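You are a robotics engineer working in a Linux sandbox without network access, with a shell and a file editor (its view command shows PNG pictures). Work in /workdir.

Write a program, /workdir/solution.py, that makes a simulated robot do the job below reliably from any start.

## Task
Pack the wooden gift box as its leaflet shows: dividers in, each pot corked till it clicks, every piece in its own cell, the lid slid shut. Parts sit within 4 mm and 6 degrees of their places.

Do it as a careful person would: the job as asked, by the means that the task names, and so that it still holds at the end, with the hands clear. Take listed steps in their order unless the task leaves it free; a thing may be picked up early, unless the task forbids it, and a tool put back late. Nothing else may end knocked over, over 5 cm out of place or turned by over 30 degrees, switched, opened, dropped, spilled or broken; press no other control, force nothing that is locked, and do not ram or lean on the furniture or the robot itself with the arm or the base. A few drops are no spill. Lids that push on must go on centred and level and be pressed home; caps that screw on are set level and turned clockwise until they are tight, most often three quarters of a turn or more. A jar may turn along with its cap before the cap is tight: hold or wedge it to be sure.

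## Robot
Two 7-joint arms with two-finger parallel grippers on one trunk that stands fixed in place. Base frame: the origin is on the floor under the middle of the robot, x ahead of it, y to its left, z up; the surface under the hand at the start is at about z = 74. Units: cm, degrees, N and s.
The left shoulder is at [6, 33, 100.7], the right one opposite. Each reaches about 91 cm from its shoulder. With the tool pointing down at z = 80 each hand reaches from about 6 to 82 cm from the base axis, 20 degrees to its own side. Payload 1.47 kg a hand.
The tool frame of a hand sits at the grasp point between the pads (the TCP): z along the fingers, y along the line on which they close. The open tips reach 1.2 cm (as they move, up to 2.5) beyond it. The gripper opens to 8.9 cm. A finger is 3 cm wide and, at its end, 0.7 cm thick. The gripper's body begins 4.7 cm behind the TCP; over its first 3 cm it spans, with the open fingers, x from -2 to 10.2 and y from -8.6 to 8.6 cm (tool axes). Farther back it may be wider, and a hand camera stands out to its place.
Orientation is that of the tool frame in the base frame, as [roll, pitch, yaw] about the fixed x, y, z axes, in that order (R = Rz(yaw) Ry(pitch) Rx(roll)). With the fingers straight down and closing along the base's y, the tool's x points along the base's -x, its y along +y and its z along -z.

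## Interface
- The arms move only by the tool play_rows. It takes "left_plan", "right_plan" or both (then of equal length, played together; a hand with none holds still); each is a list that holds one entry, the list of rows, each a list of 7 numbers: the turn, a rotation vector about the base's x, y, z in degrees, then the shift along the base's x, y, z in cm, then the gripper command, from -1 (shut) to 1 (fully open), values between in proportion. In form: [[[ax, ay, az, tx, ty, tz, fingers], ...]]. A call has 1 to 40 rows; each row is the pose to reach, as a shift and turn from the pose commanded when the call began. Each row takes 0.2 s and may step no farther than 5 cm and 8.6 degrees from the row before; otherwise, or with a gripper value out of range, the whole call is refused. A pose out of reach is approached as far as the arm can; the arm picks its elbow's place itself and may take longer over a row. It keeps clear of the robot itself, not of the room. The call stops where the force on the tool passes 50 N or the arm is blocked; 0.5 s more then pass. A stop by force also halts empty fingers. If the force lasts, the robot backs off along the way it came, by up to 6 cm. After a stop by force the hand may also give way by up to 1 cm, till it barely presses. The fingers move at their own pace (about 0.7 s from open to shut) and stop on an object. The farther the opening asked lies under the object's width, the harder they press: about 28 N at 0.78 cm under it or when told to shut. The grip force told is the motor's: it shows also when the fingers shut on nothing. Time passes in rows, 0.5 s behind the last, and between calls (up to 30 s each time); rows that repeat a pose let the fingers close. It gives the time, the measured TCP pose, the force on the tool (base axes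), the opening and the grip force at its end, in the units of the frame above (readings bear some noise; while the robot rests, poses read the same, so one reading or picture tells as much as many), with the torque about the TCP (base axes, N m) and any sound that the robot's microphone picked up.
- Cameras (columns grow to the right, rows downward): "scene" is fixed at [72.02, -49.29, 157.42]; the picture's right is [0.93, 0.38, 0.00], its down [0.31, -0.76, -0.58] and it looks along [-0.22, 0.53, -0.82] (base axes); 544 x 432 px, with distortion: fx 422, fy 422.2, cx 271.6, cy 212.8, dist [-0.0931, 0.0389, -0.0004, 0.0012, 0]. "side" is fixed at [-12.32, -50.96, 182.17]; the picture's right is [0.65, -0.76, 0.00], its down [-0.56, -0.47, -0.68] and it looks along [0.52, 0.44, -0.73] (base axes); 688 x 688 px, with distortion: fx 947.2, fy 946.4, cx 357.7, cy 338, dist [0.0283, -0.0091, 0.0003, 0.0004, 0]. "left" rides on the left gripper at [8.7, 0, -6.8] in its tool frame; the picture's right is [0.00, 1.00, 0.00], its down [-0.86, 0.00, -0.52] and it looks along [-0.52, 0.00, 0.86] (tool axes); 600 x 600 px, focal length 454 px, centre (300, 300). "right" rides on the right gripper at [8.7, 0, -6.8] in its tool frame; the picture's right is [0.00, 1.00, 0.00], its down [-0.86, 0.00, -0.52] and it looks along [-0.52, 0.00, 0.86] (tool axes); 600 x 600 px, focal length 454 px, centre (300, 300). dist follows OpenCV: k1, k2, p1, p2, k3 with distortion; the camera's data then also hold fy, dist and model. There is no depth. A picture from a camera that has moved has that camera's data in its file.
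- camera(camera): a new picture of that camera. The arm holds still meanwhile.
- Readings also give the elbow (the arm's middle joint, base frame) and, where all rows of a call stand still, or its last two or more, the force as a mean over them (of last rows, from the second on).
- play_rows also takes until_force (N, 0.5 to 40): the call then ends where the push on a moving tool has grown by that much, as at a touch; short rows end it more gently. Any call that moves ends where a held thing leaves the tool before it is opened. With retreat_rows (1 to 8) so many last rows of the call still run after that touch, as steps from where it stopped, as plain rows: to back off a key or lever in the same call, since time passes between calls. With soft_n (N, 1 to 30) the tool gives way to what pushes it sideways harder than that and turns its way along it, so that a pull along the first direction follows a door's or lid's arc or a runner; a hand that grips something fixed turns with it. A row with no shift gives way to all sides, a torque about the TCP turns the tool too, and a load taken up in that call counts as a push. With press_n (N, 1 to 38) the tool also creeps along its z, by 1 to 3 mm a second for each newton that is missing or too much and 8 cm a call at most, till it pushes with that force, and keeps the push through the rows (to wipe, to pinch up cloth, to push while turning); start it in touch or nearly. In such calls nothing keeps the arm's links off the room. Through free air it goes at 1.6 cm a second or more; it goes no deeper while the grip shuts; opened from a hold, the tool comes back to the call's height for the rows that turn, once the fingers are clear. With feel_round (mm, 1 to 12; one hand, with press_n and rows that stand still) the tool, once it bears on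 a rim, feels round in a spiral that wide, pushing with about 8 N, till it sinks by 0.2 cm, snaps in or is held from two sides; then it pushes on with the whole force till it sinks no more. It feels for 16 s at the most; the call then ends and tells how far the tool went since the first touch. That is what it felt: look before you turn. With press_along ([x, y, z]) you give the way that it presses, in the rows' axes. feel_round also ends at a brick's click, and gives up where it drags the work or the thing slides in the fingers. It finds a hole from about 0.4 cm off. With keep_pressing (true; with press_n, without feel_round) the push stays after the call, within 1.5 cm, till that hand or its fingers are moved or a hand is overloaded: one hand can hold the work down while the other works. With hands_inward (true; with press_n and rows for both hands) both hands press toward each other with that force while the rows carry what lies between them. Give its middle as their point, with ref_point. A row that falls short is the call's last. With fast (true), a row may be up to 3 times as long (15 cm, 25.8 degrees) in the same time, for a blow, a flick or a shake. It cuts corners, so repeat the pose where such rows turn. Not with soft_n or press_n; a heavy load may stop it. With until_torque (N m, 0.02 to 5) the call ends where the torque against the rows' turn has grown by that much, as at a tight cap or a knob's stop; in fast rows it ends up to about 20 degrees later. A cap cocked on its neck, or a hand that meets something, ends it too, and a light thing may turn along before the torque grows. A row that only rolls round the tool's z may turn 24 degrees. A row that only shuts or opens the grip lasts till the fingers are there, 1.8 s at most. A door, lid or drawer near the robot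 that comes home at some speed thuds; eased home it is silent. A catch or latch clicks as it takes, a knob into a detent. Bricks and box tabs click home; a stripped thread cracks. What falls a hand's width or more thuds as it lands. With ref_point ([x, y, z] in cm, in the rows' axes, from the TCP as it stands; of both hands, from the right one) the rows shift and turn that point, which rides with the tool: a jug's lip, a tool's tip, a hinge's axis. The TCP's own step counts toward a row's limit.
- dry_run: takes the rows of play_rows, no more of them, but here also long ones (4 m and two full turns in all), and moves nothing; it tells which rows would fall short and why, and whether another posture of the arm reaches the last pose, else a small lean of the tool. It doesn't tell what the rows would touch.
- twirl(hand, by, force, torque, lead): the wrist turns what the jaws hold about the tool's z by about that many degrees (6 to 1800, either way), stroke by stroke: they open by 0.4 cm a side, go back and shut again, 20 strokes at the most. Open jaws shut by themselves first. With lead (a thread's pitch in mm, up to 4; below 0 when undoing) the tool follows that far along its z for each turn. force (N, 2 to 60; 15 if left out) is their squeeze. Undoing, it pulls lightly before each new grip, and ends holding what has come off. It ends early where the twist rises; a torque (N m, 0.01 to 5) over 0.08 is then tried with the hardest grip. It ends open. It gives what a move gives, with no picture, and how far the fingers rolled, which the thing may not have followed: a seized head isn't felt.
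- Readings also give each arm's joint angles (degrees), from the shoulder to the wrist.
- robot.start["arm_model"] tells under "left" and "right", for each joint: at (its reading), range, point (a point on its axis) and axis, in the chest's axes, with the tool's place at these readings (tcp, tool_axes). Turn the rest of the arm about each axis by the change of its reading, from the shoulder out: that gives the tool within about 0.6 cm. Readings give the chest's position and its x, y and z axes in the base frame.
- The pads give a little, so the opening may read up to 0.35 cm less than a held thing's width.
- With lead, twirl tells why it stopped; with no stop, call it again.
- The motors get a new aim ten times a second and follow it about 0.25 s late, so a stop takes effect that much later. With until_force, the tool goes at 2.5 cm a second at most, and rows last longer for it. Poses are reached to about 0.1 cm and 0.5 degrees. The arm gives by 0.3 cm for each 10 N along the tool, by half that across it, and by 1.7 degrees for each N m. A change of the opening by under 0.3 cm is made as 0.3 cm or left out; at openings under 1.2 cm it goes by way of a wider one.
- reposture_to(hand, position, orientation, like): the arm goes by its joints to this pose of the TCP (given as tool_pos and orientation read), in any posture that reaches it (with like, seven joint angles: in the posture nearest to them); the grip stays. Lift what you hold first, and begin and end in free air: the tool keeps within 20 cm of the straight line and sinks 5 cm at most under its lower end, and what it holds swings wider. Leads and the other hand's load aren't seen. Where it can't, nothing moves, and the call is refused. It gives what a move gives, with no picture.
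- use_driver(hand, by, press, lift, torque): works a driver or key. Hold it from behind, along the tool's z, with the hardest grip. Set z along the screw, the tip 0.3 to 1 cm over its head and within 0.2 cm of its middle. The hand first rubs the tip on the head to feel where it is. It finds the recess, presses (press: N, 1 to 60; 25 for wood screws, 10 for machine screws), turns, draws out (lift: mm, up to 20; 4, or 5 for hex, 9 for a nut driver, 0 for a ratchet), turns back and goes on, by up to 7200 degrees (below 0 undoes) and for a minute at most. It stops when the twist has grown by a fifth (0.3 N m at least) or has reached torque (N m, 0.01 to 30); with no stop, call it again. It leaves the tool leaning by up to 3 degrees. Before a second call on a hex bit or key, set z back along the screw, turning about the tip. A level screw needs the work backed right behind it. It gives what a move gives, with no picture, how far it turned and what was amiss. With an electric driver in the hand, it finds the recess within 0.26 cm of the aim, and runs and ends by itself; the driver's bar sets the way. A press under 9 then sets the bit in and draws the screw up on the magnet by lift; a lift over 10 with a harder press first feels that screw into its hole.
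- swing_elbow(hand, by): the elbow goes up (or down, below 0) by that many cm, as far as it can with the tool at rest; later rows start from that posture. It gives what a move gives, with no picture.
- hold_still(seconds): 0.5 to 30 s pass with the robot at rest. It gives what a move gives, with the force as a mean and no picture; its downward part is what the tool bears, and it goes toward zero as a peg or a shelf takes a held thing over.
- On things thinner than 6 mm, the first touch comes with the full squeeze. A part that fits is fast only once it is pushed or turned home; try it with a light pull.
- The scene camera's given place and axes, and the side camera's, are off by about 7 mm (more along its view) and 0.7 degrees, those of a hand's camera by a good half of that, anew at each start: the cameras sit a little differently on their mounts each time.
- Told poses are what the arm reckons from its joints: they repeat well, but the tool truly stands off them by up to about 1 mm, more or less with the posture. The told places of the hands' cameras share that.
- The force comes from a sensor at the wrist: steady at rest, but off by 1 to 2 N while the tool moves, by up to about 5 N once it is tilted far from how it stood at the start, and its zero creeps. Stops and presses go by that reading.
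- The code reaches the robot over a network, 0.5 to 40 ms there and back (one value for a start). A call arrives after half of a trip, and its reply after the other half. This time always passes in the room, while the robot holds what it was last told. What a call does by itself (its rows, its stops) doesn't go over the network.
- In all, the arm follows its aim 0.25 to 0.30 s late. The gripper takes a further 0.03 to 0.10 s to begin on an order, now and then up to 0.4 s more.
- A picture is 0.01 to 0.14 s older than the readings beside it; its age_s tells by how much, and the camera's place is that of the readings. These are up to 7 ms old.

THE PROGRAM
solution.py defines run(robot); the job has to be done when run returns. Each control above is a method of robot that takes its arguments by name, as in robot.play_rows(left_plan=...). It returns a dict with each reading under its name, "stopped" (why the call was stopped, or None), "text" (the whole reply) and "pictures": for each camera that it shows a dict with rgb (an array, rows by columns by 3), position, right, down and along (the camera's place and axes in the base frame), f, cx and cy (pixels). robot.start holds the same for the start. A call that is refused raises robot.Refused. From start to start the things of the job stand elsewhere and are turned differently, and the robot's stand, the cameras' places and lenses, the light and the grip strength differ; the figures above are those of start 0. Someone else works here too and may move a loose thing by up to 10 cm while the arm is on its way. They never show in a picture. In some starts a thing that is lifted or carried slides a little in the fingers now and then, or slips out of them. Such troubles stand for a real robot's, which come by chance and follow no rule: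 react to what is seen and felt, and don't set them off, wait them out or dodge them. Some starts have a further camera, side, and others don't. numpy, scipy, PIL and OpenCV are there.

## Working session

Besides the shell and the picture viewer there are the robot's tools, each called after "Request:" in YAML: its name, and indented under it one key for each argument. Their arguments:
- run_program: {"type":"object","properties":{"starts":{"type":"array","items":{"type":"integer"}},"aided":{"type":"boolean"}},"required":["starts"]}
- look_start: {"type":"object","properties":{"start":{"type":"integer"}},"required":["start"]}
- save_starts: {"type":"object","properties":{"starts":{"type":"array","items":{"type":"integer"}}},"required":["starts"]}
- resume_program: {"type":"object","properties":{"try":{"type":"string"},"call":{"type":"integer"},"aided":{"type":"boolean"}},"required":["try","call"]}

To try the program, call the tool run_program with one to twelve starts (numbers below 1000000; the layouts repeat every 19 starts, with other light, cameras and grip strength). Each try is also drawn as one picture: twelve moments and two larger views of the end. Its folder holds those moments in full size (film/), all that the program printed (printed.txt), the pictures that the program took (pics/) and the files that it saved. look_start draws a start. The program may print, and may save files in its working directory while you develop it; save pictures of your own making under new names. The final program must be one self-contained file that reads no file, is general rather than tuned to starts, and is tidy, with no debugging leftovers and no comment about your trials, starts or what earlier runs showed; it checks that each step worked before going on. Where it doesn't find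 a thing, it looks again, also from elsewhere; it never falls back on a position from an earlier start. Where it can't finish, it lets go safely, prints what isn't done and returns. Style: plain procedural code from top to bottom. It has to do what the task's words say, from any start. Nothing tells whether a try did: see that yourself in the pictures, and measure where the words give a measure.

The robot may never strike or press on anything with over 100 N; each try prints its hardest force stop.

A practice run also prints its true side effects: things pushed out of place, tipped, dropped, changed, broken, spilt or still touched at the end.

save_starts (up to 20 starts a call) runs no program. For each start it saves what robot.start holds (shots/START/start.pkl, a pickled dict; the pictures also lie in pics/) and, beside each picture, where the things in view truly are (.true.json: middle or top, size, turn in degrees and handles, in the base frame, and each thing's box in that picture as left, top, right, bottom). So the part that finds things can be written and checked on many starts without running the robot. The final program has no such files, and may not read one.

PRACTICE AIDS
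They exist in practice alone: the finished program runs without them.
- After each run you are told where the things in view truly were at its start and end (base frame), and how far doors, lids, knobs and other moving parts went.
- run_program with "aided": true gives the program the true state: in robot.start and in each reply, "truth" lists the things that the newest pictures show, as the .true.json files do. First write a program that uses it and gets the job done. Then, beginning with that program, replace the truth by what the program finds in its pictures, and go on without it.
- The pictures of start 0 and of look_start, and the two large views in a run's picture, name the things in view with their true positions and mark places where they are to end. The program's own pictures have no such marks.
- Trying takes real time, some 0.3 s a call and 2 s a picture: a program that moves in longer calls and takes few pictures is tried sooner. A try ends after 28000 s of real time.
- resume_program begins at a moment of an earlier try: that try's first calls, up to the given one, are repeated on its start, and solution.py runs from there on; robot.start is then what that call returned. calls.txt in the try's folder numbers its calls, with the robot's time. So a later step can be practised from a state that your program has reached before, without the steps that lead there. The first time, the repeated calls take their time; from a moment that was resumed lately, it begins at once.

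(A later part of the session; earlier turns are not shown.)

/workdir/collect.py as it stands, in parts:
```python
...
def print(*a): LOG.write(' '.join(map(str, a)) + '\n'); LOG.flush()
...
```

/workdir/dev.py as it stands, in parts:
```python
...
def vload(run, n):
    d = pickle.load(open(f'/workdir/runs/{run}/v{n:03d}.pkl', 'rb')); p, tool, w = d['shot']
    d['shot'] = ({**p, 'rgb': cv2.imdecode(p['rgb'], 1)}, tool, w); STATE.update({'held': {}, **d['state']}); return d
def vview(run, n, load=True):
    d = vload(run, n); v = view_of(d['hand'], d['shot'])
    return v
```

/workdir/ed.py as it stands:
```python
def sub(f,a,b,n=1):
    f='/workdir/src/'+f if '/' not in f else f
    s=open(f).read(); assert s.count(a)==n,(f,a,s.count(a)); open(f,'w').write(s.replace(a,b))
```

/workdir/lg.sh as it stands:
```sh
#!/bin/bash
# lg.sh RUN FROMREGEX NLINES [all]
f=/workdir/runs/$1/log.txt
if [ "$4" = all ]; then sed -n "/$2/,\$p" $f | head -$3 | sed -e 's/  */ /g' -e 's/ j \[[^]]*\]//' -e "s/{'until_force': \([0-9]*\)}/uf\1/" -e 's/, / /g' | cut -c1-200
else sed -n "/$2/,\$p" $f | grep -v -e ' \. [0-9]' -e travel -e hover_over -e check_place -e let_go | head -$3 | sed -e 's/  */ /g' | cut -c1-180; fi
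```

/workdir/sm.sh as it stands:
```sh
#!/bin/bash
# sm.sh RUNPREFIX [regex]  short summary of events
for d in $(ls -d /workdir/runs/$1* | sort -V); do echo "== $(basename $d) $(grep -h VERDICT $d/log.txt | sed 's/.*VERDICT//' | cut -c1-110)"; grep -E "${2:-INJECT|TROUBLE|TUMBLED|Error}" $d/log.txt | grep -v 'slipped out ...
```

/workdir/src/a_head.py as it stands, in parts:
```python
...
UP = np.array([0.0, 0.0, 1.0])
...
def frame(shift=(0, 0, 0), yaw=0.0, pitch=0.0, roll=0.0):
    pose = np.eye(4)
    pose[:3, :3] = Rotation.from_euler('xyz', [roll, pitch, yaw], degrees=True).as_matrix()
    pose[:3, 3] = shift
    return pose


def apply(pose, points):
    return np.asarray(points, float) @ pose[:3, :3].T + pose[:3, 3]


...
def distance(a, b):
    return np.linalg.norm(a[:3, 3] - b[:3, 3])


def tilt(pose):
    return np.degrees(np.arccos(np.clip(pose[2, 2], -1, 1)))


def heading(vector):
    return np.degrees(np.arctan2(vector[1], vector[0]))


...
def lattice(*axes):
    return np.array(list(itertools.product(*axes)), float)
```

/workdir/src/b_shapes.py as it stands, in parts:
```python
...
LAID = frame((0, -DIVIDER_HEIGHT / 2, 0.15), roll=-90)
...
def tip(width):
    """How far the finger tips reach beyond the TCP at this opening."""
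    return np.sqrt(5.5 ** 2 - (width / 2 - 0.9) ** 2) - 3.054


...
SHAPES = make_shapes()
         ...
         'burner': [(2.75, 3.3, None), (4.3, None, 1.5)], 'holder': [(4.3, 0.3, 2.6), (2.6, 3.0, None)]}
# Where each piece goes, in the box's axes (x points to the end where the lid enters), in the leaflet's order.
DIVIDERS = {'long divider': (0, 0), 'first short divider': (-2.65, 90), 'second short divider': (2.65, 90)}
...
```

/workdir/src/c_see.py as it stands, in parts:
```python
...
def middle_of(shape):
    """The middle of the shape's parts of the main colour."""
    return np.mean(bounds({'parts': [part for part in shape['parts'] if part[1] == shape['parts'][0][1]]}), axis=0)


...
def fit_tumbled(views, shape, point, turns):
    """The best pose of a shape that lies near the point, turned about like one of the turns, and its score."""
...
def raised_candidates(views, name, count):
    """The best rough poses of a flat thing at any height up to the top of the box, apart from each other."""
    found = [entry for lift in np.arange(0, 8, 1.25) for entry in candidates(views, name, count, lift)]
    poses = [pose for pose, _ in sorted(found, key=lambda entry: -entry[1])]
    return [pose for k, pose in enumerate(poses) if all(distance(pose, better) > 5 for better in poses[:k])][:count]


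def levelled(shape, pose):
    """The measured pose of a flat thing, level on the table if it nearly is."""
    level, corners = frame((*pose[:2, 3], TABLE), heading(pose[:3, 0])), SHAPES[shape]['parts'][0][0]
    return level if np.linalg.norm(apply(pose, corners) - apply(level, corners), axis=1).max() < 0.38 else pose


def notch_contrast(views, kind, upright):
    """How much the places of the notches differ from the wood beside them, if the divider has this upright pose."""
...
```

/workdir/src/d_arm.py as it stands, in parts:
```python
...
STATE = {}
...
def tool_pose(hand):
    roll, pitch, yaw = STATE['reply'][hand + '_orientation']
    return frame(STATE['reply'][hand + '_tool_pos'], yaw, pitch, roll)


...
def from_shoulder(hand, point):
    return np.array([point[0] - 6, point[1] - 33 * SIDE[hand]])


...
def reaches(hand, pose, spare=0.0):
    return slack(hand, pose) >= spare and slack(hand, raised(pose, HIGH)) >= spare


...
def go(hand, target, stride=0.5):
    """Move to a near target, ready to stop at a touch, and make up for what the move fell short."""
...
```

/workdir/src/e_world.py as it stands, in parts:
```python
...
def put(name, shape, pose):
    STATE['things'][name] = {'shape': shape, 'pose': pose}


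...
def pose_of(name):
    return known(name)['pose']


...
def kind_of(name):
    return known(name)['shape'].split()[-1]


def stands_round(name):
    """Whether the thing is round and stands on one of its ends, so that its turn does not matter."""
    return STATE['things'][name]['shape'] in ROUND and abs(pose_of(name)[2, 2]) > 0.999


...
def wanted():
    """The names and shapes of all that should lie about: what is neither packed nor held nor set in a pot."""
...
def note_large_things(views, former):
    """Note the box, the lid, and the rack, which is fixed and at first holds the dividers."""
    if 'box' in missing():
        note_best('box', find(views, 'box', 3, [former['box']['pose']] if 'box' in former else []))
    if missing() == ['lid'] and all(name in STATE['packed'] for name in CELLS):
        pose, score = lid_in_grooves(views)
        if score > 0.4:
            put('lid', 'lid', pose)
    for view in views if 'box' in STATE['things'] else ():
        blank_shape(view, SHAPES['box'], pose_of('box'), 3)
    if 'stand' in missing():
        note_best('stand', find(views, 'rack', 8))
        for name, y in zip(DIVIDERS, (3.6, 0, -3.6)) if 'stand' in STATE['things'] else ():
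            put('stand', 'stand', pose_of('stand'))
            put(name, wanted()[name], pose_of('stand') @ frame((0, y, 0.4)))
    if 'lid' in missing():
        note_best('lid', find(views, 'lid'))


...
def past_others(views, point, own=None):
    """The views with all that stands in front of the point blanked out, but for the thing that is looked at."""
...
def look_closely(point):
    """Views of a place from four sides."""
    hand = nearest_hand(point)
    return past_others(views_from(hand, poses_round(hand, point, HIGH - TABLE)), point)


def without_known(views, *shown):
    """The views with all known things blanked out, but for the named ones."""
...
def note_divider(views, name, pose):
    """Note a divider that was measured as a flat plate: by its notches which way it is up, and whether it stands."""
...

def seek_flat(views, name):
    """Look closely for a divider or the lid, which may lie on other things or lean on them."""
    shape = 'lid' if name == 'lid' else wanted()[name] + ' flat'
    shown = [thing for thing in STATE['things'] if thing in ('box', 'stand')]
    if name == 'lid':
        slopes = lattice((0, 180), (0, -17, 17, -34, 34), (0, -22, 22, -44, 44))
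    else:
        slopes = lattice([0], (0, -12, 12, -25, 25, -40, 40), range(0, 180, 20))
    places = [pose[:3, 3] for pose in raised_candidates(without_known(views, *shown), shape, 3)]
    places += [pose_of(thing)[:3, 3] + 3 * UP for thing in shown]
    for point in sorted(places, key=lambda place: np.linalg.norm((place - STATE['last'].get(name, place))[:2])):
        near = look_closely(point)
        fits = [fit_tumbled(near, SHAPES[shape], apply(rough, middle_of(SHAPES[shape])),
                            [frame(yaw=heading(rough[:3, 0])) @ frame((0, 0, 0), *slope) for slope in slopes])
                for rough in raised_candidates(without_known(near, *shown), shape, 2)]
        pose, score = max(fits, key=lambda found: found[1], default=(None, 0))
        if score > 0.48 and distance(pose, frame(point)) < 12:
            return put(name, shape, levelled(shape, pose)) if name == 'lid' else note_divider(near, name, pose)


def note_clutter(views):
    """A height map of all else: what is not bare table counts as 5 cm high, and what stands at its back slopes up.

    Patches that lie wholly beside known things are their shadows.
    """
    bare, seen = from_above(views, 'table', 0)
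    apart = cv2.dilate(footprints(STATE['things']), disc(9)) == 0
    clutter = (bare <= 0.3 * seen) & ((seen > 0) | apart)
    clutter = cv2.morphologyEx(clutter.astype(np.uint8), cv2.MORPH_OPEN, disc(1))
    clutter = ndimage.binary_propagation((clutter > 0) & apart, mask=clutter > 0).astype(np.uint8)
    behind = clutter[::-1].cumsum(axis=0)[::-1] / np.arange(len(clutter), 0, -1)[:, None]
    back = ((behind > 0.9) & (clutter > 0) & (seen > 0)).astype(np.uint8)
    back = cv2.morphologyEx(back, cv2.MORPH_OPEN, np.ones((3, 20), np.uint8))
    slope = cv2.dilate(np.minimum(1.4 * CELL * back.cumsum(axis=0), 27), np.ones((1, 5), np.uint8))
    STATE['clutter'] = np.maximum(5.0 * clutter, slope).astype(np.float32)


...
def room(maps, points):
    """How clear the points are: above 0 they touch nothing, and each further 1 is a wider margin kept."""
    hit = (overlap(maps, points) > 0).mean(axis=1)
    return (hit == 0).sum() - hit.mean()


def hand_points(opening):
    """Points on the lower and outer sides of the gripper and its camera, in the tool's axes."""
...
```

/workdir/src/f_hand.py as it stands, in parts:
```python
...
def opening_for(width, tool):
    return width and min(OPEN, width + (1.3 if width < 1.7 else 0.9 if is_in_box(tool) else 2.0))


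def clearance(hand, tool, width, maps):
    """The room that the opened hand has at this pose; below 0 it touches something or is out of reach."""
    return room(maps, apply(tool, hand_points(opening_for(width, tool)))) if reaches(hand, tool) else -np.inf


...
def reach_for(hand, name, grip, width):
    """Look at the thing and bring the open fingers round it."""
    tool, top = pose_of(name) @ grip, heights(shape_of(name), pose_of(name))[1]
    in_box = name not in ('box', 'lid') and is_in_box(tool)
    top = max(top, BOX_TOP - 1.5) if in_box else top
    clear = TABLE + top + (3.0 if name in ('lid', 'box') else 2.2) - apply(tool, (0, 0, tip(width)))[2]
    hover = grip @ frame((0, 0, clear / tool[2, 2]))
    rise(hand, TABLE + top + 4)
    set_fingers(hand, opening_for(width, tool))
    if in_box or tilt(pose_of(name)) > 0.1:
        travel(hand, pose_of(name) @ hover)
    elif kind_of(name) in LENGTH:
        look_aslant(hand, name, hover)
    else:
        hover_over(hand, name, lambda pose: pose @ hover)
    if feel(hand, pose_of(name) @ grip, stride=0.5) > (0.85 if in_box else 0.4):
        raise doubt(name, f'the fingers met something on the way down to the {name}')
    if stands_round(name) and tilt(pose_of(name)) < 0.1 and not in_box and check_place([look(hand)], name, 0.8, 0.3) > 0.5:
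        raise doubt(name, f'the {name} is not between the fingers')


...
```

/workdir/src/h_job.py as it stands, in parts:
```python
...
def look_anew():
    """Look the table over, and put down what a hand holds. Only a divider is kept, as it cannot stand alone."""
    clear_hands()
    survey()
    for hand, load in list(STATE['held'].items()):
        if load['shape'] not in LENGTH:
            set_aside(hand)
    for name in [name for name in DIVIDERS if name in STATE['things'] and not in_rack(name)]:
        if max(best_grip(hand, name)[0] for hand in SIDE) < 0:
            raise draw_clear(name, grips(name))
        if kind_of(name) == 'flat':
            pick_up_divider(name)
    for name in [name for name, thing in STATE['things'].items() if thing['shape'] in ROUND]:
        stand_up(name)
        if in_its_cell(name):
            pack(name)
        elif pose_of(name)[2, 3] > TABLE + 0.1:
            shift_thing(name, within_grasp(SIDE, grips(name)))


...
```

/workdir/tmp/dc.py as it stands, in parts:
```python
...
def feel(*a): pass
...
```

Request:
run_program:
  starts: [1,4,5,6]
  aided: true

```text
start 1: the program ran to its end; ended at 696 s after 391 calls; force stops 0; side effects: none; picture: runs/014_start1/film.png
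truly, at the start (base frame, cm): gift box middle [61.1, 7.9, 77.7], turned 29.0 degrees; long divider middle [56.5, 29.1, 76.1], turned 0.0 degrees; short divider middle [56.5, 25.5, 76.1], turned 0.0 degrees; short divider middle [56.5, 21.9, 76.1], turned 0.0 degrees; red pot middle [40.6, 5.8, 76.2], turned -132.0 degrees; green pot middle [42.5, 26.6, 76.2], turned 169.0 degrees; purple pot middle [43.5, 16.2, 76.2], turned -122.0 degrees; yellow pot middle [45.0, -2.9, 76.2], turned -174.0 degrees; brass burner middle [50.1, -29.3, 76.8], turned -87.0 degrees; match holder middle [41.5, -11.9, 76.8], turned -5.0 degrees; sliding lid middle [56.5, -15.3, 75.0], turned -90.0 degrees; cork middle [68.3, -5.6, 75.0], turned 169.0 degrees; cork middle [33.7, 2.3, 75.0], turned 146.0 degrees; cork middle [44.7, -20.5, 75.0], turned 86.0 degrees; cork middle [34.3, -19.3, 75.0], turned -36.0 degrees; sandal packet middle [43.5, 40.5, 75.1], turned -87.0 degrees
truly, at the end (base frame, cm): gift box middle [61.1, 7.8, 77.7], turned 30.0 degrees; long divider middle [61.1, 7.8, 76.3], turned -150.0 degrees; short divider middle [58.8, 6.5, 76.3], turned -61.0 degrees; short divider middle [56.4, 21.9, 76.1], turned 0.0 degrees; red pot middle [40.6, 5.8, 76.2], turned -132.0 degrees; green pot middle [42.5, 26.6, 76.2], turned 169.0 degrees; purple pot middle [43.5, 16.2, 76.2], turned -122.0 degrees; yellow pot middle [45.0, -2.9, 76.2], turned -174.0 degrees; brass burner middle [50.1, -29.3, 76.8], turned -87.0 degrees; match holder middle [41.5, -11.9, 76.8], turned -5.0 degrees; sliding lid middle [56.5, -15.3, 75.0], turned -90.0 degrees; cork middle [68.3, -5.6, 75.0], turned 169.0 degrees; cork middle [33.7, 2.3, 75.0], turned 146.0 degrees; cork middle [44.7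, -20.5, 75.0], turned 86.0 degrees; cork middle [34.3, -19.3, 75.0], turned -36.0 degrees; mailer right inner wall middle [43.5, 49.8, 74.1], turned to 0.0 degrees (shut 90.0, open 0.0)
truly, parts that move: mailer right front ear turns from 90 (shut) to 0 (open) degrees: -0 at the start, -0 to -0 on the way, -0 at the end; mailer right inner wall turns from 90 (shut) to 0 (open) degrees: 0 at the start, 0 to 0 on the way, 0 at the end
Looking again: the long divider slipped out of the fingers.
Looking again: the first short divider slipped out of the fingers.
Looking again: the fingers did not close on the first short divider.
Looking again: the second short divider slipped out of the fingers.
^^^^^^^^^^^^^^^^^^^^^^^^^^^^^^^^^^^^
                        [frame(yaw=heading(rough[:3, 0])) @ frame((0, 0, 0), *slope) for slope in slopes])
                        ^^^^^^^^^^^^^^^^^^^^^^^^^^^^^^^^^^^^^^^^^^^^^^^^^^^^^^^^^^^^^^^^^^^^^^^^^^^^^^^^^^
  File "solution.py", line 1923, in fit_tumbled
    _log('TUMBLED at', point, 'score', round(r[1], 2), 'tilt', round(tilt(r[0])), 'c', c, *(('true', t['name'], t['tilt'], 'err', c - t['centre']) if t else ()))
                                                                                                                ~^^^^^^^^
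KeyError: 'tilt'

VERDICT BAD short divider [-5.29  0.02 -0.  ] tilt 0; sliding lid [-15.73 -17.71  -6.65] tilt 0; brass burner [-28.08 -23.98  -0.6 ] tilt 0 (12) worst 36.93

start 4: the program ran to its end; ended at 1184 s after 659 calls; force stops 0; side effects: none; picture: runs/014_start4/film.png
truly, at the start (base frame, cm): gift box middle [63.5, -7.5, 77.7], turned 90.0 degrees; long divider middle [61.5, 14.1, 76.1], turned 0.0 degrees; short divider middle [61.5, 10.5, 76.1], turned 0.0 degrees; short divider middle [61.5, 6.9, 76.1], turned 0.0 degrees; red pot middle [44.4, -11.8, 76.2], turned -19.0 degrees; green pot middle [45.0, 15.8, 76.2], turned 137.0 degrees; purple pot middle [40.3, 5.8, 76.2], turned -17.0 degrees; yellow pot middle [41.0, -22.7, 76.2], turned 175.0 degrees; brass burner middle [51.0, -21.0, 76.8], turned 97.0 degrees; match holder middle [52.6, -30.2, 76.8], turned -51.0 degrees; sliding lid middle [69.3, -29.0, 75.0], turned -87.0 degrees; cork middle [56.1, -45.0, 75.0], turned -64.0 degrees; cork middle [39.9, -31.1, 75.0], turned 60.0 degrees; cork middle [51.5, -37.6, 75.0], turned -171.0 degrees; cork middle [54.0, -13.1, 75.0], turned -101.0 degrees; sandal packet middle [48.5, 25.5, 75.1], turned -87.0 degrees
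truly, at the end (base frame, cm): gift box middle [60.3, -6.2, 77.7], turned 78.0 degrees; long divider middle [60.3, -6.1, 76.3], turned 78.0 degrees; short divider middle [60.9, -3.6, 76.3], turned 168.0 degrees; green pot middle [58.6, -0.7, 76.8], turned 138.0 degrees; purple pot middle [64.1, -1.7, 76.8], turned 1.0 degrees; brass burner middle [63.0, -6.7, 77.4], turned 144.0 degrees; match holder middle [57.9, -5.6, 77.4], turned 7.0 degrees; sliding lid middle [60.3, -5.9, 81.6], turned 78.0 degrees; cork middle [64.1, -1.7, 79.4], turned 14.0 degrees; cork middle [58.6, -0.7, 79.4], turned 31.0 degrees; cork middle [61.8, -11.7, 79.4], turned -104.0 degrees; cork middle [56.6, -10.6, 79.4], turned 19.0 degrees; mould half middle [42.3, -55.0, 76.3], turned -90.0 degrees; mailer front wall middle [41.0, 51.0, 74.1], turned to 0.0 degrees (shut 90.0, open 0.0); mailer right front ear middle [41.2, 40.5, 74.1], turned to -0.0 degrees (shut 90.0, open 0.0); mailer left front ear middle [41.2, 61.5, 74.1], turned to -0.0 degrees (shut 90.0, open 0.0)
truly, parts that move: mailer front wall turns from 90 (shut) to 0 (open) degrees: 0 at the start, 0 to 0 on the way, 0 at the end; mailer right front ear turns from 90 (shut) to 0 (open) degrees: -0 at the start, -0 to -0 on the way, -0 at the end; mailer left front ear turns from 90 (shut) to 0 (open) degrees: -0 at the start, -0 to -0 on the way, -0 at the end
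Looking again: the cork 1 is not where it was.
Looking again: the first short divider slipped out of the fingers.
Looking again: the right hand did not get hold of the first short divider.
Looking again: the first short divider slipped out of the fingers.
Looking again: the second short divider is not where it was.
The box is packed and shut.
VERDICT ok worst 0.32

start 5: the program ran to its end; ended at 511 s after 277 calls; force stops 0; side effects: none; picture: runs/014_start5/film.png
truly, at the start (base frame, cm): gift box middle [69.8, -9.9, 77.7], turned -61.0 degrees; long divider middle [66.5, 14.1, 76.1], turned 0.0 degrees; short divider middle [66.5, 10.5, 76.1], turned 0.0 degrees; short divider middle [66.5, 6.9, 76.1], turned 0.0 degrees; red pot middle [52.6, 11.4, 76.2], turned 140.0 degrees; green pot middle [44.3, 14.8, 76.2], turned 57.0 degrees; purple pot middle [49.7, 3.3, 76.2], turned 52.0 degrees; yellow pot middle [54.7, -6.5, 76.2], turned -60.0 degrees; brass burner middle [49.2, -23.4, 76.8], turned -117.0 degrees; match holder middle [52.3, -14.8, 76.8], turned -44.0 degrees; sliding lid middle [62.8, -30.7, 75.0], turned 92.0 degrees; cork middle [48.9, -44.9, 75.0], turned 18.0 degrees; cork middle [45.9, -11.0, 75.0], turned 111.0 degrees; cork middle [42.9, -1.3, 75.0], turned 147.0 degrees; cork middle [49.1, -31.7, 75.0], turned -166.0 degrees; sandal packet middle [53.5, 25.5, 75.1], turned -87.0 degrees
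truly, at the end (base frame, cm): gift box middle [58.0, -4.0, 77.7], turned -62.0 degrees; long divider middle [58.0, -4.0, 76.3], turned -62.0 degrees; short divider middle [66.1, 10.5, 76.1], turned 0.0 degrees; short divider middle [66.5, 6.9, 76.1], turned 0.0 degrees; red pot middle [52.6, 11.4, 76.2], turned 140.0 degrees; green pot middle [44.3, 14.8, 76.2], turned 57.0 degrees; purple pot middle [49.6, -38.4, 76.2], turned 53.0 degrees; yellow pot middle [44.7, 22.4, 76.2], turned -60.0 degrees; brass burner middle [49.2, -23.4, 76.8], turned -117.0 degrees; match holder middle [52.3, -14.8, 76.8], turned -44.0 degrees; sliding lid middle [62.8, -30.7, 75.0], turned 92.0 degrees; cork middle [48.9, -44.9, 75.0], turned 18.0 degrees; cork middle [45.9, -11.0, 75.0], turned 111.0 degrees; cork middle [42.9, -1.3, 75.0], turned 147.0 degrees; cork middle [49.1, -31.7, 75.0], turned -166.0 degrees; mailer right inner wall middle [53.5, 34.8, 74.1], turned to 0.0 degrees (shut 90.0, open 0.0)
truly, parts that move: mailer front wall turns from 90 (shut) to 0 (open) degrees: 0 at the start, 0 to 0 on the way, 0 at the end; mailer right inner wall turns from 90 (shut) to 0 (open) degrees: 0 at the start, 0 to 0 on the way, 0 at the end
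Looking again: the long divider slipped out of the fingers.
Looking again: the first short divider slipped out of the fingers.
^^^^^^^^^^^^^^^^^^^^^^^^^^^^^^^^^^^^
                        [frame(yaw=heading(rough[:3, 0])) @ frame((0, 0, 0), *slope) for slope in slopes])
                        ^^^^^^^^^^^^^^^^^^^^^^^^^^^^^^^^^^^^^^^^^^^^^^^^^^^^^^^^^^^^^^^^^^^^^^^^^^^^^^^^^^
  File "solution.py", line 1923, in fit_tumbled
    _log('TUMBLED at', point, 'score', round(r[1], 2), 'tilt', round(tilt(r[0])), 'c', c, *(('true', t['name'], t['tilt'], 'err', c - t['centre']) if t else ()))
                                                                                                                ~^^^^^^^^
KeyError: 'tilt'

VERDICT BAD short divider [-8.28 12.62 -0.2 ] tilt 0; short divider [-2.98 12.62 -0.2 ] tilt 0; sliding lid [25.63 -8.3  -6.65] tilt 0 (13) worst 29.74

start 6: the program ran to its end; ended at 640 s after 375 calls; force stops 0; side effects: none; picture: runs/014_start6/film.png
truly, at the start (base frame, cm): gift box middle [54.2, 0.3, 77.7], turned -104.0 degrees; long divider middle [51.5, 19.1, 76.1], turned 0.0 degrees; short divider middle [51.5, 15.5, 76.1], turned 0.0 degrees; short divider middle [51.5, 11.9, 76.1], turned 0.0 degrees; red pot middle [41.9, 8.1, 76.2], turned -92.0 degrees; green pot middle [30.4, 33.5, 76.2], turned -177.0 degrees; purple pot middle [40.5, -6.4, 76.2], turned 170.0 degrees; yellow pot middle [33.4, -4.2, 76.2], turned -65.0 degrees; brass burner middle [41.0, -19.3, 76.8], turned 30.0 degrees; match holder middle [31.1, 8.5, 76.8], turned 27.0 degrees; sliding lid middle [53.1, -29.3, 75.0], turned 180.0 degrees; cork middle [38.9, -28.1, 75.0], turned 88.0 degrees; cork middle [32.5, -28.4, 75.0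], turned -61.0 degrees; cork middle [33.8, -22.4, 75.0], turned -129.0 degrees; cork middle [56.3, -19.1, 75.0], turned -39.0 degrees; sandal packet middle [38.5, 30.5, 75.1], turned -87.0 degrees
truly, at the end (base frame, cm): gift box middle [50.9, -7.6, 77.7], turned -104.0 degrees; long divider middle [50.9, -7.6, 76.3], turned 76.0 degrees; short divider middle [51.4, 15.5, 76.1], turned 0.0 degrees; short divider middle [51.5, 11.9, 76.1], turned 0.0 degrees; red pot middle [41.9, 8.1, 76.2], turned -92.0 degrees; purple pot middle [40.5, -6.4, 76.2], turned 170.0 degrees; yellow pot middle [33.4, -4.2, 76.2], turned -65.0 degrees; brass burner middle [41.0, -19.3, 76.8], turned 30.0 degrees; match holder middle [31.1, 8.5, 76.8], turned 27.0 degrees; sliding lid middle [53.1, -29.3, 75.0], turned 180.0 degrees; cork middle [38.9, -28.1, 75.0], turned 88.0 degrees; cork middle [32.5, -28.4, 75.0], turned -61.0 degrees; cork middle [33.8, -22.4, 75.0], turned -129.0 degrees; cork middle [56.3, -19.1, 75.0], turned -39.0 degrees; mailer tuck flap middle [60.5, 56.0, 74.1], turned to -0.0 degrees (shut 90.0, open 0.0); mailer lid middle [53.4, 56.0, 74.1], turned to -0.0 degrees (shut 90.0, open 0.0)
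truly, parts that move: mailer right front ear turns from 90 (shut) to 0 (open) degrees: -0 at the start, -0 to -0 on the way, -0 at the end; mailer tuck flap turns from 90 (shut) to 0 (open) degrees: -0 at the start, -0 to -0 on the way, -0 at the end; mailer lid turns from 90 (shut) to 0 (open) degrees: -0 at the start, -0 to -0 on the way, -0 at the end
Looking again: the long divider slipped out of the fingers.
Looking again: the first short divider slipped out of the fingers.
^^^^^^^^^^^^^^^^^^^^^^^^^^^^^^^^^^^^
                        [frame(yaw=heading(rough[:3, 0])) @ frame((0, 0, 0), *slope) for slope in slopes])
                        ^^^^^^^^^^^^^^^^^^^^^^^^^^^^^^^^^^^^^^^^^^^^^^^^^^^^^^^^^^^^^^^^^^^^^^^^^^^^^^^^^^
  File "solution.py", line 1923, in fit_tumbled
    _log('TUMBLED at', point, 'score', round(r[1], 2), 'tilt', round(tilt(r[0])), 'c', c, *(('true', t['name'], t['tilt'], 'err', c - t['centre']) if t else ()))
                                                                                                                ~^^^^^^^^
KeyError: 'tilt'

VERDICT BAD short divider [-21.72  -4.14  -0.2 ] tilt 0; short divider [-16.42  -4.14  -0.2 ] tilt 0; sliding lid [20.32  7.38 -6.65] tilt 0 (13) worst 51.70
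```

```bash
cd /workdir && sed -i "s/t\['name'\], t\['tilt'\], 'err'/t['name'], t.get('tilt'), 'err'/" src/x_dev.py && ./sm.sh 014 'INJECT|TROUBLE|TUMBLED|Error|seek_flat|hand_over|note_divider|draw_clear' | cut -c1-130
```

```text
== 014_start1  BAD short divider [-5.29  0.02 -0.  ] tilt 0; sliding lid [-15.73 -17.71  -6.65] tilt 0; brass burner [-28.08
 97.6 INJECT long divider row 0 [56.47 29.00 78.61 y-0.1 t0.0]
 131.5 seek_flat . long divider
 152.2 TUMBLED at [56.4 27.6 75.4] score 0.85 tilt 179 c [56.46 27.46 75.52] true long divider 90 err [-0.04 -0.14 0.02]
 152.2 TUMBLED at [57.6 62. 74.15] score 0.1 tilt 0 c [59.36 60.27 73.83] true rose packet 0 err [5.36 19.27 -1.27]
 152.2 note_divider . long divider [56.46 27.46 75.67 y-182.4 t1.1]
 207.4 hand_over right
 277.5 INJECT first short divider row 2 [56.47 25.33 81.98 y-0.6 t0.1]
 312.8 seek_flat . first short divider
 335.6 TUMBLED at [54. 28.4 74.15] score 0.67 tilt 16 c [53.9 27.23 75.34] true short divider 90 err [-0.1 0.23 -0.16]
 335.6 TUMBLED at [78.8 3.6 77.9] score 0.42 tilt 55 c [77.54 3.74 77.99] true cork 0 err [9.24 9.34 2.99]
 365.3 TUMBLED at [54. 26.8 75.4] score 0.83 tilt 17 c [53.94 26.88 75.56] true short divider 90 err [-0.06 -0.12 0.06]
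 365.3 TUMBLED at [36. 58.4 74.15] score 0.53 tilt 8 c [38.5 53.79 76.95] true rose packet 0 err [-15.5 12.79 1.85]
 365.3 note_divider . first short divider [53.98 26.88 75.41 y7.6 t16.5]
 388.5 TROUBLE the fingers did not close on the first short divider
 419.2 seek_flat . first short divider
 439.8 TUMBLED at [54.4 26.8 75.4] score 0.9 tilt 16 c [53.81 26.64 75.5 ] true short divider 90 err [0.01 -0.06 -0. ]
 439.8 TUMBLED at [36. 58.4 74.15] score 0.48 tilt 12 c [38.04 54.58 76.73] true rose packet 0 err [-15.96 13.58 1.63]
 439.8 note_divider . first short divider [53.85 26.63 75.35 y1.6 t15.8]
 495.8 hand_over right
 572.0 INJECT second short divider row 3 [56.51 21.80 76.90 y-0.4 t0.4]
 607.1 seek_flat . second short divider
 628.2 TUMBLED at [36. 58.4 74.15] score 0.54 tilt 2 c [39.3 52.4 77.94] true rose packet 0 err [-14.7 11.4 2.84]
 628.2 TUMBLED at [61.6 58.8 74.15] score 0.29 tilt 30 c [62.12 57.4 76.69] true rose packet 0 err [8.12 16.4 1.59]
 655.2 TUMBLED at [56. 22.8 75.4] score 0.61 tilt 99 c [56.37 22.06 76.07] true short divider 0 err [-0.03 0.16 -0.03]
 655.2 TUMBLED at [78.8 3.6 77.9] score 0.45 tilt 21 c [79.09 3.52 75.86] true cork 0 err [10.79 9.12 0.86]
 683.5 TUMBLED at [55.6 24. 77.9] score 0.72 tilt 91 c [56.39 21.8 76.22] true short divider 0 err [-0.01 -0.1 0.12]
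 seek_flat(views, name)
 File "solution.py", line 1003, in seek_flat
 _log('TUMBLED at', point, 'score', round(r[1], 2), 'tilt', round(tilt(r[0])), 'c', c, *(('true', t['name'], t['tilt'], 'err', c -
KeyError: 'tilt'
== 014_start4  ok worst 0.32
 100.4 TROUBLE the cork 1 is not where it was
 151.0 TUMBLED at [54. -13.2 74.8] score 0.9 tilt 3 c [54.02 -13.02 74.93] true cork 0 err [0.02 0.08 -0.07]
 283.2 INJECT first short divider row 0 [61.52 10.51 78.61 y-0.0 t0.1]
 316.4 seek_flat . first short divider
 339.3 TUMBLED at [62.4 9.2 75.4] score 0.66 tilt 0 c [62.3 8.93 75.54] true short divider 90 err [-0. 0.03 0.04]
 339.3 TUMBLED at [48.8 45.6 76.65] score 0.21 tilt 60 c [48.25 43.25 76.03] true rose packet 0 err [-10.75 17.25 0.93]
 339.3 note_divider . first short divider [62.30 8.93 75.39 y0.4 t0.3]
 367.7 hand_over left
 381.2 TROUBLE the right hand did not get hold of the first short divider
 413.1 seek_flat . first short divider
 434.0 TUMBLED at [45.2 -7.6 74.15] score 0.92 tilt 5 c [44.91 -7.5 74.24] true short divider 90 err [0.01 0. 0.14]
 434.0 TUMBLED at [50. 1.2 74.15] score 0.83 tilt 178 c [49.85 1.07 74.17] true short divider 90 err [0.05 -0.03 0.07]
 434.0 note_divider . first short divider [44.91 -7.49 74.09 y-193.0 t5.2]
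 459.3 hand_over left
 531.3 TROUBLE the second short divider is not where it was
 562.0 seek_flat . second short divider
 582.8 TUMBLED at [50. 1.2 74.15] score 0.7 tilt 5 c [49.82 1.04 74.21] true short divider 90 err [0.02 -0.06 0.11]
 582.8 TUMBLED at [64.4 31.6 81.65] score 0.56 tilt 123 c [66.17 34.59 82.44] true rose packet 0 err [7.17 8.59 7.34]
 617.9 TUMBLED at [50. 1.2 74.15] score 0.69 tilt 3 c [49.87 1.12 74.2 ] true short divider 90 err [0.07 0.02 0.1 ]
 617.9 TUMBLED at [86. -25.6 75.4] score 0.36 tilt 121 c [85.06 -25.25 75.33] true sliding lid 0 err [15.76 3.75 0.33]
 645.0 TUMBLED at [50. 1.2 74.15] score 0.84 tilt 3 c [49.84 1.05 74.19] true short divider 90 err [0.04 -0.05 0.09]
 645.0 TUMBLED at [48. 26.4 81.65] score 0.56 tilt 135 c [46.3 25.14 80.67] true sandal packet 0 err [-2.2 -0.36 5.57]
 645.0 note_divider . second short divider [49.84 1.06 74.04 y-218.4 t3.1]
 709.0 hand_over left
== 014_start5  BAD short divider [-8.28 12.62 -0.2 ] tilt 0; short divider [-2.98 12.62 -0.2 ] tilt 0; sliding lid [25.63 -8
 207.2 INJECT long divider row 6 [63.35 9.39 83.68 y-14.3 t0.2]
 242.6 seek_flat . long divider
 260.0 TUMBLED at [66.8 16.8 74.15] score 0.74 tilt 0 c [66.54 14.91 75.58] true long divider 90 err [0.04 0.01 0.08]
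 260.0 TUMBLED at [92.8 -23.6 74.15] score 0.57 tilt 12 c [91.8 -22.58 75.86] true sliding lid 0 err [29. 8.12 0.86]
 290.5 TUMBLED at [66.4 14.8 75.4] score 0.8 tilt 3 c [66.54 14.9 75.57] true long divider 90 err [0.04 -0. 0.07]
 290.5 TUMBLED at [54.4 31.2 80.4] score 0.44 tilt 77 c [51.34 28.97 82.57] true yellow pot 0 err [6.64 6.57 6.37]
 290.5 note_divider . long divider [66.54 14.89 75.42 y-200.6 t3.2]
 318.6 hand_over left
 396.0 INJECT first short divider row 1 [66.56 10.49 80.32 y-0.5 t0.3]
 431.4 seek_flat . first short divider
 448.6 TUMBLED at [90.4 -22.4 74.15] score 0.56 tilt 17 c [88.48 -21.35 75.69] true sliding lid 0 err [25.68 9.35 0.69]
 448.6 TUMBLED at [66.4 10. 76.65] score 0.48 tilt 157 c [66.13 10.25 77.35] true short divider 0 err [0.03 -0.25 1.25]
 476.2 TUMBLED at [52.4 44.8 76.65] score 0.28 tilt 159 c [52.97 43.22 77.53] true rose packet 0 err [-11.03 17.22 2.43]
 476.2 TUMBLED at [56.8 34. 81.65] score 0.62 tilt 91 c [53.88 32.04 76.23] true rose packet 0 err [-10.12 6.04 1.13]
 seek_flat(views, name)
 File "solution.py", line 1003, in seek_flat
 _log('TUMBLED at', point, 'score', round(r[1], 2), 'tilt', round(tilt(r[0])), 'c', c, *(('true', t['name'], t['tilt'], 'err', c -
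KeyError: 'tilt'
== 014_start6  BAD short divider [-21.72  -4.14  -0.2 ] tilt 0; short divider [-16.42  -4.14  -0.2 ] tilt 0; sliding lid [20
 123.6 INJECT long divider row 5 [51.18 16.43 83.68 y-13.9 t0.2]
 160.0 seek_flat . long divider
 181.5 TUMBLED at [50.8 17.6 75.4] score 0.78 tilt 180 c [50.81 17.47 75.54] true long divider 90 err [0.01 -0.03 0.04]
 181.5 TUMBLED at [40. 34.8 81.65] score 0.35 tilt 28 c [39.29 35.93 77.47] true green pot 0 err [8.89 2.43 1.27]
 181.5 note_divider . long divider [50.81 17.47 75.69 y-179.8 t0.0]
 211.8 TUMBLED at [29.2 33.6 76. ] score 0.83 tilt 1 c [30.42 33.49 76.27] true green pot 0 err [0.02 -0.01 0.07]
 255.2 TUMBLED at [53.6 -15.2 82. ] score 0.27 tilt 58 c [54.02 -16.35 80.53] true cork 0 err [-2.28 2.75 5.53]
 276.1 TUMBLED at [56.8 -2. 82. ] score 0.25 tilt 65 c [57.6 -1.8 80.97] true gift box 0 err [6.7 6. 3.27]
 296.8 TUMBLED at [57.6 -46. 78.4] score 0.27 tilt 84 c [58.39 -46.79 77.73] true pin tamper 0 err [5.89 -0.79 0.23]
 317.2 TUMBLED at [69.2 -3.2 76. ] score 0.3 tilt 23 c [70.16 -4.23 78.13] true gift box leaflet 0 err [-7.34 7.17 -9.17]
 336.5 TUMBLED at [36. 30.8 74.8] score 0.34 tilt 91 c [36. 31.18 75.18] true sandal packet 0 err [-2.5 0.68 0.08]
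 356.8 TUMBLED at [40.8 31.2 76. ] score 0.3 tilt 62 c [40.64 31.37 75.92] true sandal packet 0 err [2.14 0.87 0.82]
 408.0 hand_over left
 483.6 INJECT first short divider row 2 [51.42 15.41 76.28 y-0.0 t0.5]
 519.5 seek_flat . first short divider
 542.0 TUMBLED at [54.8 36.8 81.65] score 0.5 tilt 131 c [55.63 35.32 83.81] true rose packet 0 err [6.63 4.32 8.71]
 542.0 TUMBLED at [60.8 53.6 74.15] score 0.64 tilt 172 c [59.71 51.37 76.35] true rose packet 0 err [10.71 20.37 1.25]
 576.5 TUMBLED at [54.4 19.6 74.15] score 0.44 tilt 5 c [51.71 17.54 76.05] true short divider 0 err [0.31 2.04 -0.05]
 576.5 TUMBLED at [74.4 -25.2 74.15] score 0.43 tilt 106 c [73.19 -26.02 78.75] true gift box leaflet 0 err [-4.31 -14.62 -8.55]
 604.1 TUMBLED at [85.2 29.2 76.65] score 0.59 tilt 113 c [84.58 28.4 76.66] true mailer leaflet 0 err [4.18 -27.6 -10.64]
 604.1 TUMBLED at [88.4 25.6 74.15] score 0.44 tilt 36 c [86.99 27.43 78. ] true mailer leaflet 0 err [6.59 -28.57 -9.3 ]
 seek_flat(views, name)
 File "solution.py", line 1003, in seek_flat
 _log('TUMBLED at', point, 'score', round(r[1], 2), 'tilt', round(tilt(r[0])), 'c', c, *(('true', t['name'], t['tilt'], 'err', c -
KeyError: 'tilt'
```

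```bash
cd /workdir && ./lg.sh 014_start4 'note_divider' 34 all | cut -c1-150; ./lg.sh 014_start1 '365.3.*note_divider' 14 all | cut -c1-150
```

```text
 339.3 note_divider . first short divider [62.30 8.93 75.39 y0.4 t0.3]
 339.3 THINGS stand:62,11,0.0,t0 second short divider:62,7,0.4,t0 box:60,-6,0.0,t0 lid:69,-29,0.0,t0 red pot:44,-12,0.0,t0 green pot:45,16,0.0,t0 burn
 339.3 pick_up_divider first short divider
 339.3 take left first short divider [-4.30 0.00 2.41 y0.0 t0.0] 3.40
 353.1 . 212 play l 1 [59.66 11.34 90.96 y-102.1 t0.1] w 5.41 F [-0.1 0.6 0.1] M [-0.07 -0.03 0.02] 
 353.1 travel left [66.58 8.94 80.30 y-179.6 t0.3]
 355.3 . 213 repo l [66.59 8.97 90.96 y-179.5 t0.3] w 5.41 F [-0.1 0.3 -0.1] M [-0.03 -0.03 0.02] 
 360.4 . 214 play l 23 uf12 [66.57 8.95 80.34 y-179.4 t0.4] w 5.41 F [0.1 0.3 -0.1] M [-0.03 0.0 0.02] 
 362.2 . 215 play l 6 {'until_force': 6.0} [66.58 8.96 77.79 y-179.9 t0.4] w 5.41 F [0.1 0.1 -0.4] M [-0.01 0.0 0.02] 
 362.2 feel left [66.59 8.95 77.81 y-179.6 t0.3] -> -0.02
 367.7 . 216 play l 1 [66.60 8.66 77.88 y-180.0 t0.1] w 3.67 F [-0.9 -1.9 1.8] M [-0.16 0.04 0.08] 
 367.7 hand_over left
 369.4 . 217 play l 5 [66.59 8.91 96.96 y-180.0 t0.4] w 3.67 F [0.1 0.5 0.0] M [-0.05 -0.02 0.02] 
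 371.4 . 218 repo l [48.29 1.72 92.66 y-180.4 t45.0] w 3.67 F [0.7 0.2 -0.3] M [-0.02 0.06 -0.06] 
 372.7 . 219 play r 1 [30.00 -50.01 104.01 y-75.0 t0.1] w 2.28 F [-0.2 -0.2 0.3] M [0.03 -0.04 0.0] 
 376.0 . 220 repo r [41.85 -7.05 98.01 y-179.8 t45.0] w 2.28 F [-0.1 -0.7 0.4] M [0.04 -0.01 -0.01] HEARD thud
 380.1 . 221 play r 18 uf12 [41.98 -1.32 92.46 y-180.3 t45.0] w 2.28 F [0.4 -0.5 0.5] M [0.0 0.05 0.05] 
 381.2 . 222 play r 1 [41.98 -1.33 92.46 y-180.3 t45.0] w 0.0 F [0.2 -0.4 0.7] M [-0.03 0.02 0.02] 
 381.2 TROUBLE the right hand did not get hold of the first short divider
 381.2 look_anew
 381.2 survey
 384.3 . 223 repo r [29.95 -50.08 104.02 y-74.9 t0.1] w 0.0 F [-0.2 -0.3 0.4] M [0.06 -0.04 0.0] 
 385.2 . 224 play l 2 [48.26 1.67 96.97 y-180.2 t45.0] w 0.0 F [0.9 0.2 -0.4] M [-0.03 0.09 -0.09] 
 385.2 TROUBLE the first short divider slipped out of the fingers
 385.2 look_anew
 385.2 survey
 387.2 . 225 repo l [41.00 32.04 106.98 y-180.1 t31.1] w 0.0 F [0.2 0.4 -0.2] M [-0.03 -0.01 -0.01] 
 388.6 . 226 play l 1 [41.02 32.04 106.97 y-180.1 t31.0] w 8.87 F [0.1 0.4 0.1] M [-0.02 0.01 -0.01] 
 388.6 pic 54 left
 390.6 . 228 repo l [61.04 31.04 107.00 y-179.9 t31.0] w 8.87 F [0.6 0.0 0.2] M [0.01 0.09 0.01] 
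 391.4 . 229 play l 1 [61.03 31.02 106.98 y-179.9 t31.1] w 8.87 F [0.5 0.1 -0.1] M [0.0 0.05 0.0] 
 391.4 pic 55 left
 393.3 . 231 repo l [61.03 7.02 107.00 y-179.7 t30.9] w 8.87 F [0.6 0.3 0.1] M [-0.01 0.08 -0.01] 
 394.0 . 232 play l 1 [61.01 7.02 107.00 y-179.8 t31.0] w 8.87 F [0.6 0.2 0.0] M [-0.01 0.07 0.0] 
 365.3 note_divider . first short divider [53.98 26.88 75.41 y7.6 t16.5]
 365.3 THINGS stand:57,25,0.0,t0 second short divider:57,22,0.4,t0 box:61,8,0.0,t0 lid:56,-15,0.0,t0 red pot:40,6,0.0,t0 green pot:43,27,0.0,t0 burner
 365.3 pick_up_divider first short divider
 365.3 shift_thing first short divider .
 365.3 take left first short divider [4.30 -0.00 2.41 y-180.0 t0.0] 3.40
 378.8 . 217 play l 1 [54.55 25.65 91.01 y-88.7 t0.0] w 5.41 F [0.5 0.3 0.1] M [-0.05 0.07 -0.01] 
 378.8 travel left [56.58 27.32 81.66 y-172.4 t16.5]
 381.1 . 218 repo l [56.52 27.29 90.98 y-172.3 t16.6] w 5.41 F [0.4 0.1 -0.5] M [-0.01 0.02 0.0] 
 385.6 . 219 play l 20 uf12 [56.60 27.34 81.68 y-172.2 t16.6] w 5.41 F [0.5 -0.1 -0.2] M [0.01 0.05 0.01] 
 387.4 . 220 play l 6 {'until_force': 6.0} [57.46 27.41 78.98 y-172.6 t16.6] w 5.41 F [0.1 0.1 -0.6] M [-0.03 -0.01 0.0] 
 387.4 feel left [57.38 27.39 78.94 y-172.4 t16.5] -> 0.01
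 388.5 . 221 play l 1 [57.39 27.38 78.93 y-172.7 t16.4] w 0.0 F [0.4 -0.5 0.1] M [0.06 0.05 0.02] 
 388.5 TROUBLE the fingers did not close on the first short divider
 388.5 look_anew
```

```bash
cd /workdir && python3 - <<'EOF'
exec(open('ed.py').read())
s=open('src/e_world.py').read()
a=s.index('def seek_flat'); b=s.index('def note_clutter')
s=s[:a]+'''def fits_near(views, name, shape, point):
    """Fits of a divider or the lid to what shows near the point; it may lie on other things or lean on them."""
    if name == 'lid':
        slopes = lattice((0, 180), (0, -17, 17, -34, 34), (0, -22, 22, -44, 44))
    else:
        slopes = lattice([0], (0, -12, 12, -25, 25, -40, 40), range(0, 180, 20))
    roughs = raised_candidates(without_known(views, 'box', 'stand'), shape, 8)
    roughs = [pose for pose in roughs if distance(pose, frame(point)) < 11][:2]
    if name in SLOTS and 'stand' in STATE['things'] and distance(pose_of('stand'), frame(point)) < 9:
        roughs.append(pose_of('stand') @ frame((0, SLOTS[name], 2)))
    return [fit_tumbled(views, SHAPES[shape], apply(rough, middle_of(SHAPES[shape])),
                        [frame(yaw=heading(rough[:3, 0])) @ frame((0, 0, 0), *slope) for slope in slopes])
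            for rough in roughs]


def seek_flat(views, name):
    """Look closely for a divider or the lid where its colour shows and at the box and the rack, nearest first."""
    shape, found = 'lid' if name == 'lid' else wanted()[name] + ' flat', []
    places = [pose[:3, 3] for pose in raised_candidates(without_known(views, 'box', 'stand'), shape, 4)]
    places += [pose_of(thing)[:3, 3] + 3 * UP for thing in STATE['things'] if thing in ('box', 'stand')]
    ranges = [np.linalg.norm((place - STATE['last'].get(name, place))[:2]) for place in places]
    for k in np.argsort(ranges, kind='stable'):
        if ranges[k] < 35 and all(score < 0.7 for _, score, _ in found):
            near = look_closely(places[k])
            found += [(pose, score, near) for pose, score in fits_near(near, name, shape, places[k])]
    pose, score, near = max(found, key=lambda entry: entry[1], default=(None, 0, None))
    if score > 0.52:
        put(name, shape, levelled(shape, pose)) if name == 'lid' else note_divider(near, name, pose)


'''+s[b:]
s=s.replace("for name, y in zip(DIVIDERS, (3.6, 0, -3.6)) if 'stand'","for name, y in SLOTS.items() if 'stand'")
open('src/e_world.py','w').write(s)
sub('b_shapes.py','''# Where each piece goes,''','''# Where the dividers stand in their rack.
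SLOTS = {'long divider': 3.6, 'first short divider': 0, 'second short divider': -3.6}
# Where each piece goes,''')
sub('f_hand.py','''    return room(maps, apply(tool, hand_points(opening_for(width, tool)))) if reaches(hand, tool) else -np.inf''',
'''    points = hand_points(opening_for(width, tool))
    closing = lattice((-1.5, 0, 1.5), (-width / 2 - 0.1, width / 2 + 0.1), [tip(width)])
    return room(maps, apply(tool, np.vstack([points, closing]))) if reaches(hand, tool) else -np.inf''')
sub('f_hand.py','''    if stands_round(name) and tilt(pose_of(name)) < 0.1 and not in_box and''','''    if kind_of(name) == 'flat':
        feel(hand, tool_pose(hand) @ frame((0, 0, 0.8)), 4, 0.2)
        go(hand, tool_pose(hand) @ frame((0, 0, -0.27)))
    if stands_round(name) and tilt(pose_of(name)) < 0.1 and not in_box and''')
EOF
cat > tmp/seek.py <<'EOF'
exec(open('/workdir/dev.py').read())
import re
for run in sys.argv[1:]:
    L=open(f'/workdir/runs/{run}/log.txt').read().splitlines(); name=None; pics=[]
    for l in L:
        if 'seek_flat .' in l: name=l.split('seek_flat . ')[1]; pics=[]
        elif 'THINGS' in l or 'note_tumbled' in l: name=None
        elif name and ' pic ' in l:
            pics.append(int(l.split()[2]))
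            if len(pics)==4:
                vs=[vview(run,n) for n in pics]; d=vload(run,pics[0]); hand=d['hand']
                p=vs[0]['tool'][:3,3].copy(); a=from_shoulder(hand,p); p[:2]+=2*a/np.linalg.norm(a); p[2]=76
                shape='lid' if name=='lid' else wanted()[name]+' flat'; t0=time.time()
                near=past_others(vs,p); out=[]
                for pose,s in fits_near(near,name,shape,p):
                    c=apply(pose,middle_of(SHAPES[shape])); t=min([t for n in pics for t in vload(run,n)['truth']],key=lambda t:np.linalg.norm(t['centre']-c))
                    out.append(f"{s:.2f} t{tilt(pose):.0f} {t['name'][:9]} {np.linalg.norm(t['centre']-c):.2f}")
                print(run,pics[0],name[:8],p[:2].round(),'|',' | '.join(out),f'{time.time()-t0:.0f}s',flush=True); pics=[]
EOF
(python3 tmp/seek.py 014_start1 014_start6 > tmp/a.txt & python3 tmp/seek.py 014_start4 014_start5 > tmp/b.txt; wait); cat tmp/a.txt tmp/b.txt
```

```text
014_start1 27 long div [57. 25.] | 0.85 t179 long divi 0.15 | 0.85 t1 long divi 0.15 15s
014_start1 44 first sh [61.  8.] |  1s
014_start1 48 first sh [57. 25.] | 0.83 t17 short div 0.15 | 0.61 t17 short div 0.87 13s
014_start1 60 first sh [54. 27.] | 0.87 t16 short div 0.07 | 0.87 t164 short div 0.07 13s
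014_start1 77 second s [57. 25.] | 0.73 t88 short div 0.17 7s
014_start1 81 second s [61.  8.] |  1s
014_start1 85 second s [46. 50.] | 0.40 t178 mailer ri 0.84 | 0.22 t17 mailer ri 10.89 13s
014_start6 30 long div [52. 15.] | 0.78 t180 long divi 0.05 | 0.78 t0 long divi 0.05 16s
014_start6 87 first sh [51. 15.] | 0.74 t90 short div 0.05 7s
014_start6 91 first sh [51. -8.] |  1s
014_start6 95 first sh [70. 44.] |  1s
014_start6 99 first sh [61. 55.] | 0.41 t65 mailer tu 2.28 | 0.17 t42 mailer tu 5.51 12s
014_start4 50 first sh [61. 10.] | 0.66 t0 short div 0.05 | 0.66 t180 short div 0.05 13s
014_start4 62 first sh [50.  1.] | 0.92 t5 short div 0.14 | 0.83 t0 short div 0.08 13s
014_start4 79 second s [62. 11.] | 0.16 t58 long divi 12.46 7s
014_start4 83 second s [60. -6.] | 0.46 t97 gift box 6.68 8s
014_start4 87 second s [50.  1.] | 0.84 t3 short div 0.11 7s
014_start5 34 long div [58. -4.] |  1s
014_start5 38 long div [67. 10.] | 0.80 t3 long divi 0.09 | 0.24 t152 long divi 0.62 16s
014_start5 54 first sh [58. -4.] |  1s
014_start5 58 first sh [67. 10.] | 0.67 t89 short div 0.08 7s
014_start5 62 first sh [53. 34.] | 0.40 t5 mailer ri 0.75 7s
```

```bash
cd /workdir && sed -i 's/score < 0.7 for _, score/score < 0.64 for _, score/' src/e_world.py && python3 - <<'EOF'
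s=open('/workdir/tmp/seek.py').read()
s=s.replace('''{np.linalg.norm(t['centre']-c):.2f}")''','''{np.linalg.norm(t['centre']-c):.2f}")
                    if s>0.6 and name!='lid':
                        ways=[pose @ frame((0, 0, 0.15)) @ turn @ frame((0, 0, -0.15)) for turn in (frame(), frame(roll=180))]
                        out.append(' '.join(f"up{(w@LAID)[2,2]:.1f}:{notch_contrast(near,wanted()[name],w@LAID):.2f}" for w in ways)); break''')
open('/workdir/tmp/seek.py','w').write(s)
EOF
(python3 tmp/seek.py 014_start1 014_start6 > tmp/a.txt & python3 tmp/seek.py 014_start4 014_start5 > tmp/b.txt; wait); cat tmp/a.txt tmp/b.txt | grep up
```

```text
014_start1 27 long div [57. 25.] | 0.85 t179 long divi 0.15 | up0.0:7.75 up-0.0:0.04 16s
014_start1 48 first sh [57. 25.] | 0.83 t17 short div 0.15 | up-0.0:6.79 up0.0:0.03 13s
014_start1 60 first sh [54. 27.] | 0.87 t16 short div 0.07 | up-0.0:9.09 up0.0:0.03 13s
014_start1 77 second s [57. 25.] | 0.73 t88 short div 0.17 | up1.0:3.13 up-1.0:0.12 7s
014_start6 30 long div [52. 15.] | 0.78 t180 long divi 0.05 | up-0.0:7.04 up0.0:0.07 15s
014_start6 87 first sh [51. 15.] | 0.74 t90 short div 0.05 | up1.0:2.45 up-1.0:0.15 7s
014_start4 50 first sh [61. 10.] | 0.66 t0 short div 0.05 | up0.0:0.10 up-0.0:6.71 13s
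014_start4 62 first sh [50.  1.] | 0.92 t5 short div 0.14 | up-0.1:5.17 up0.1:0.06 13s
014_start4 87 second s [50.  1.] | 0.84 t3 short div 0.11 | up-0.1:0.08 up0.1:4.67 7s
014_start5 38 long div [67. 10.] | 0.80 t3 long divi 0.09 | up0.1:0.07 up-0.1:6.96 15s
014_start5 58 first sh [67. 10.] | 0.67 t89 short div 0.08 | up1.0:2.44 up-1.0:0.11 8s
```

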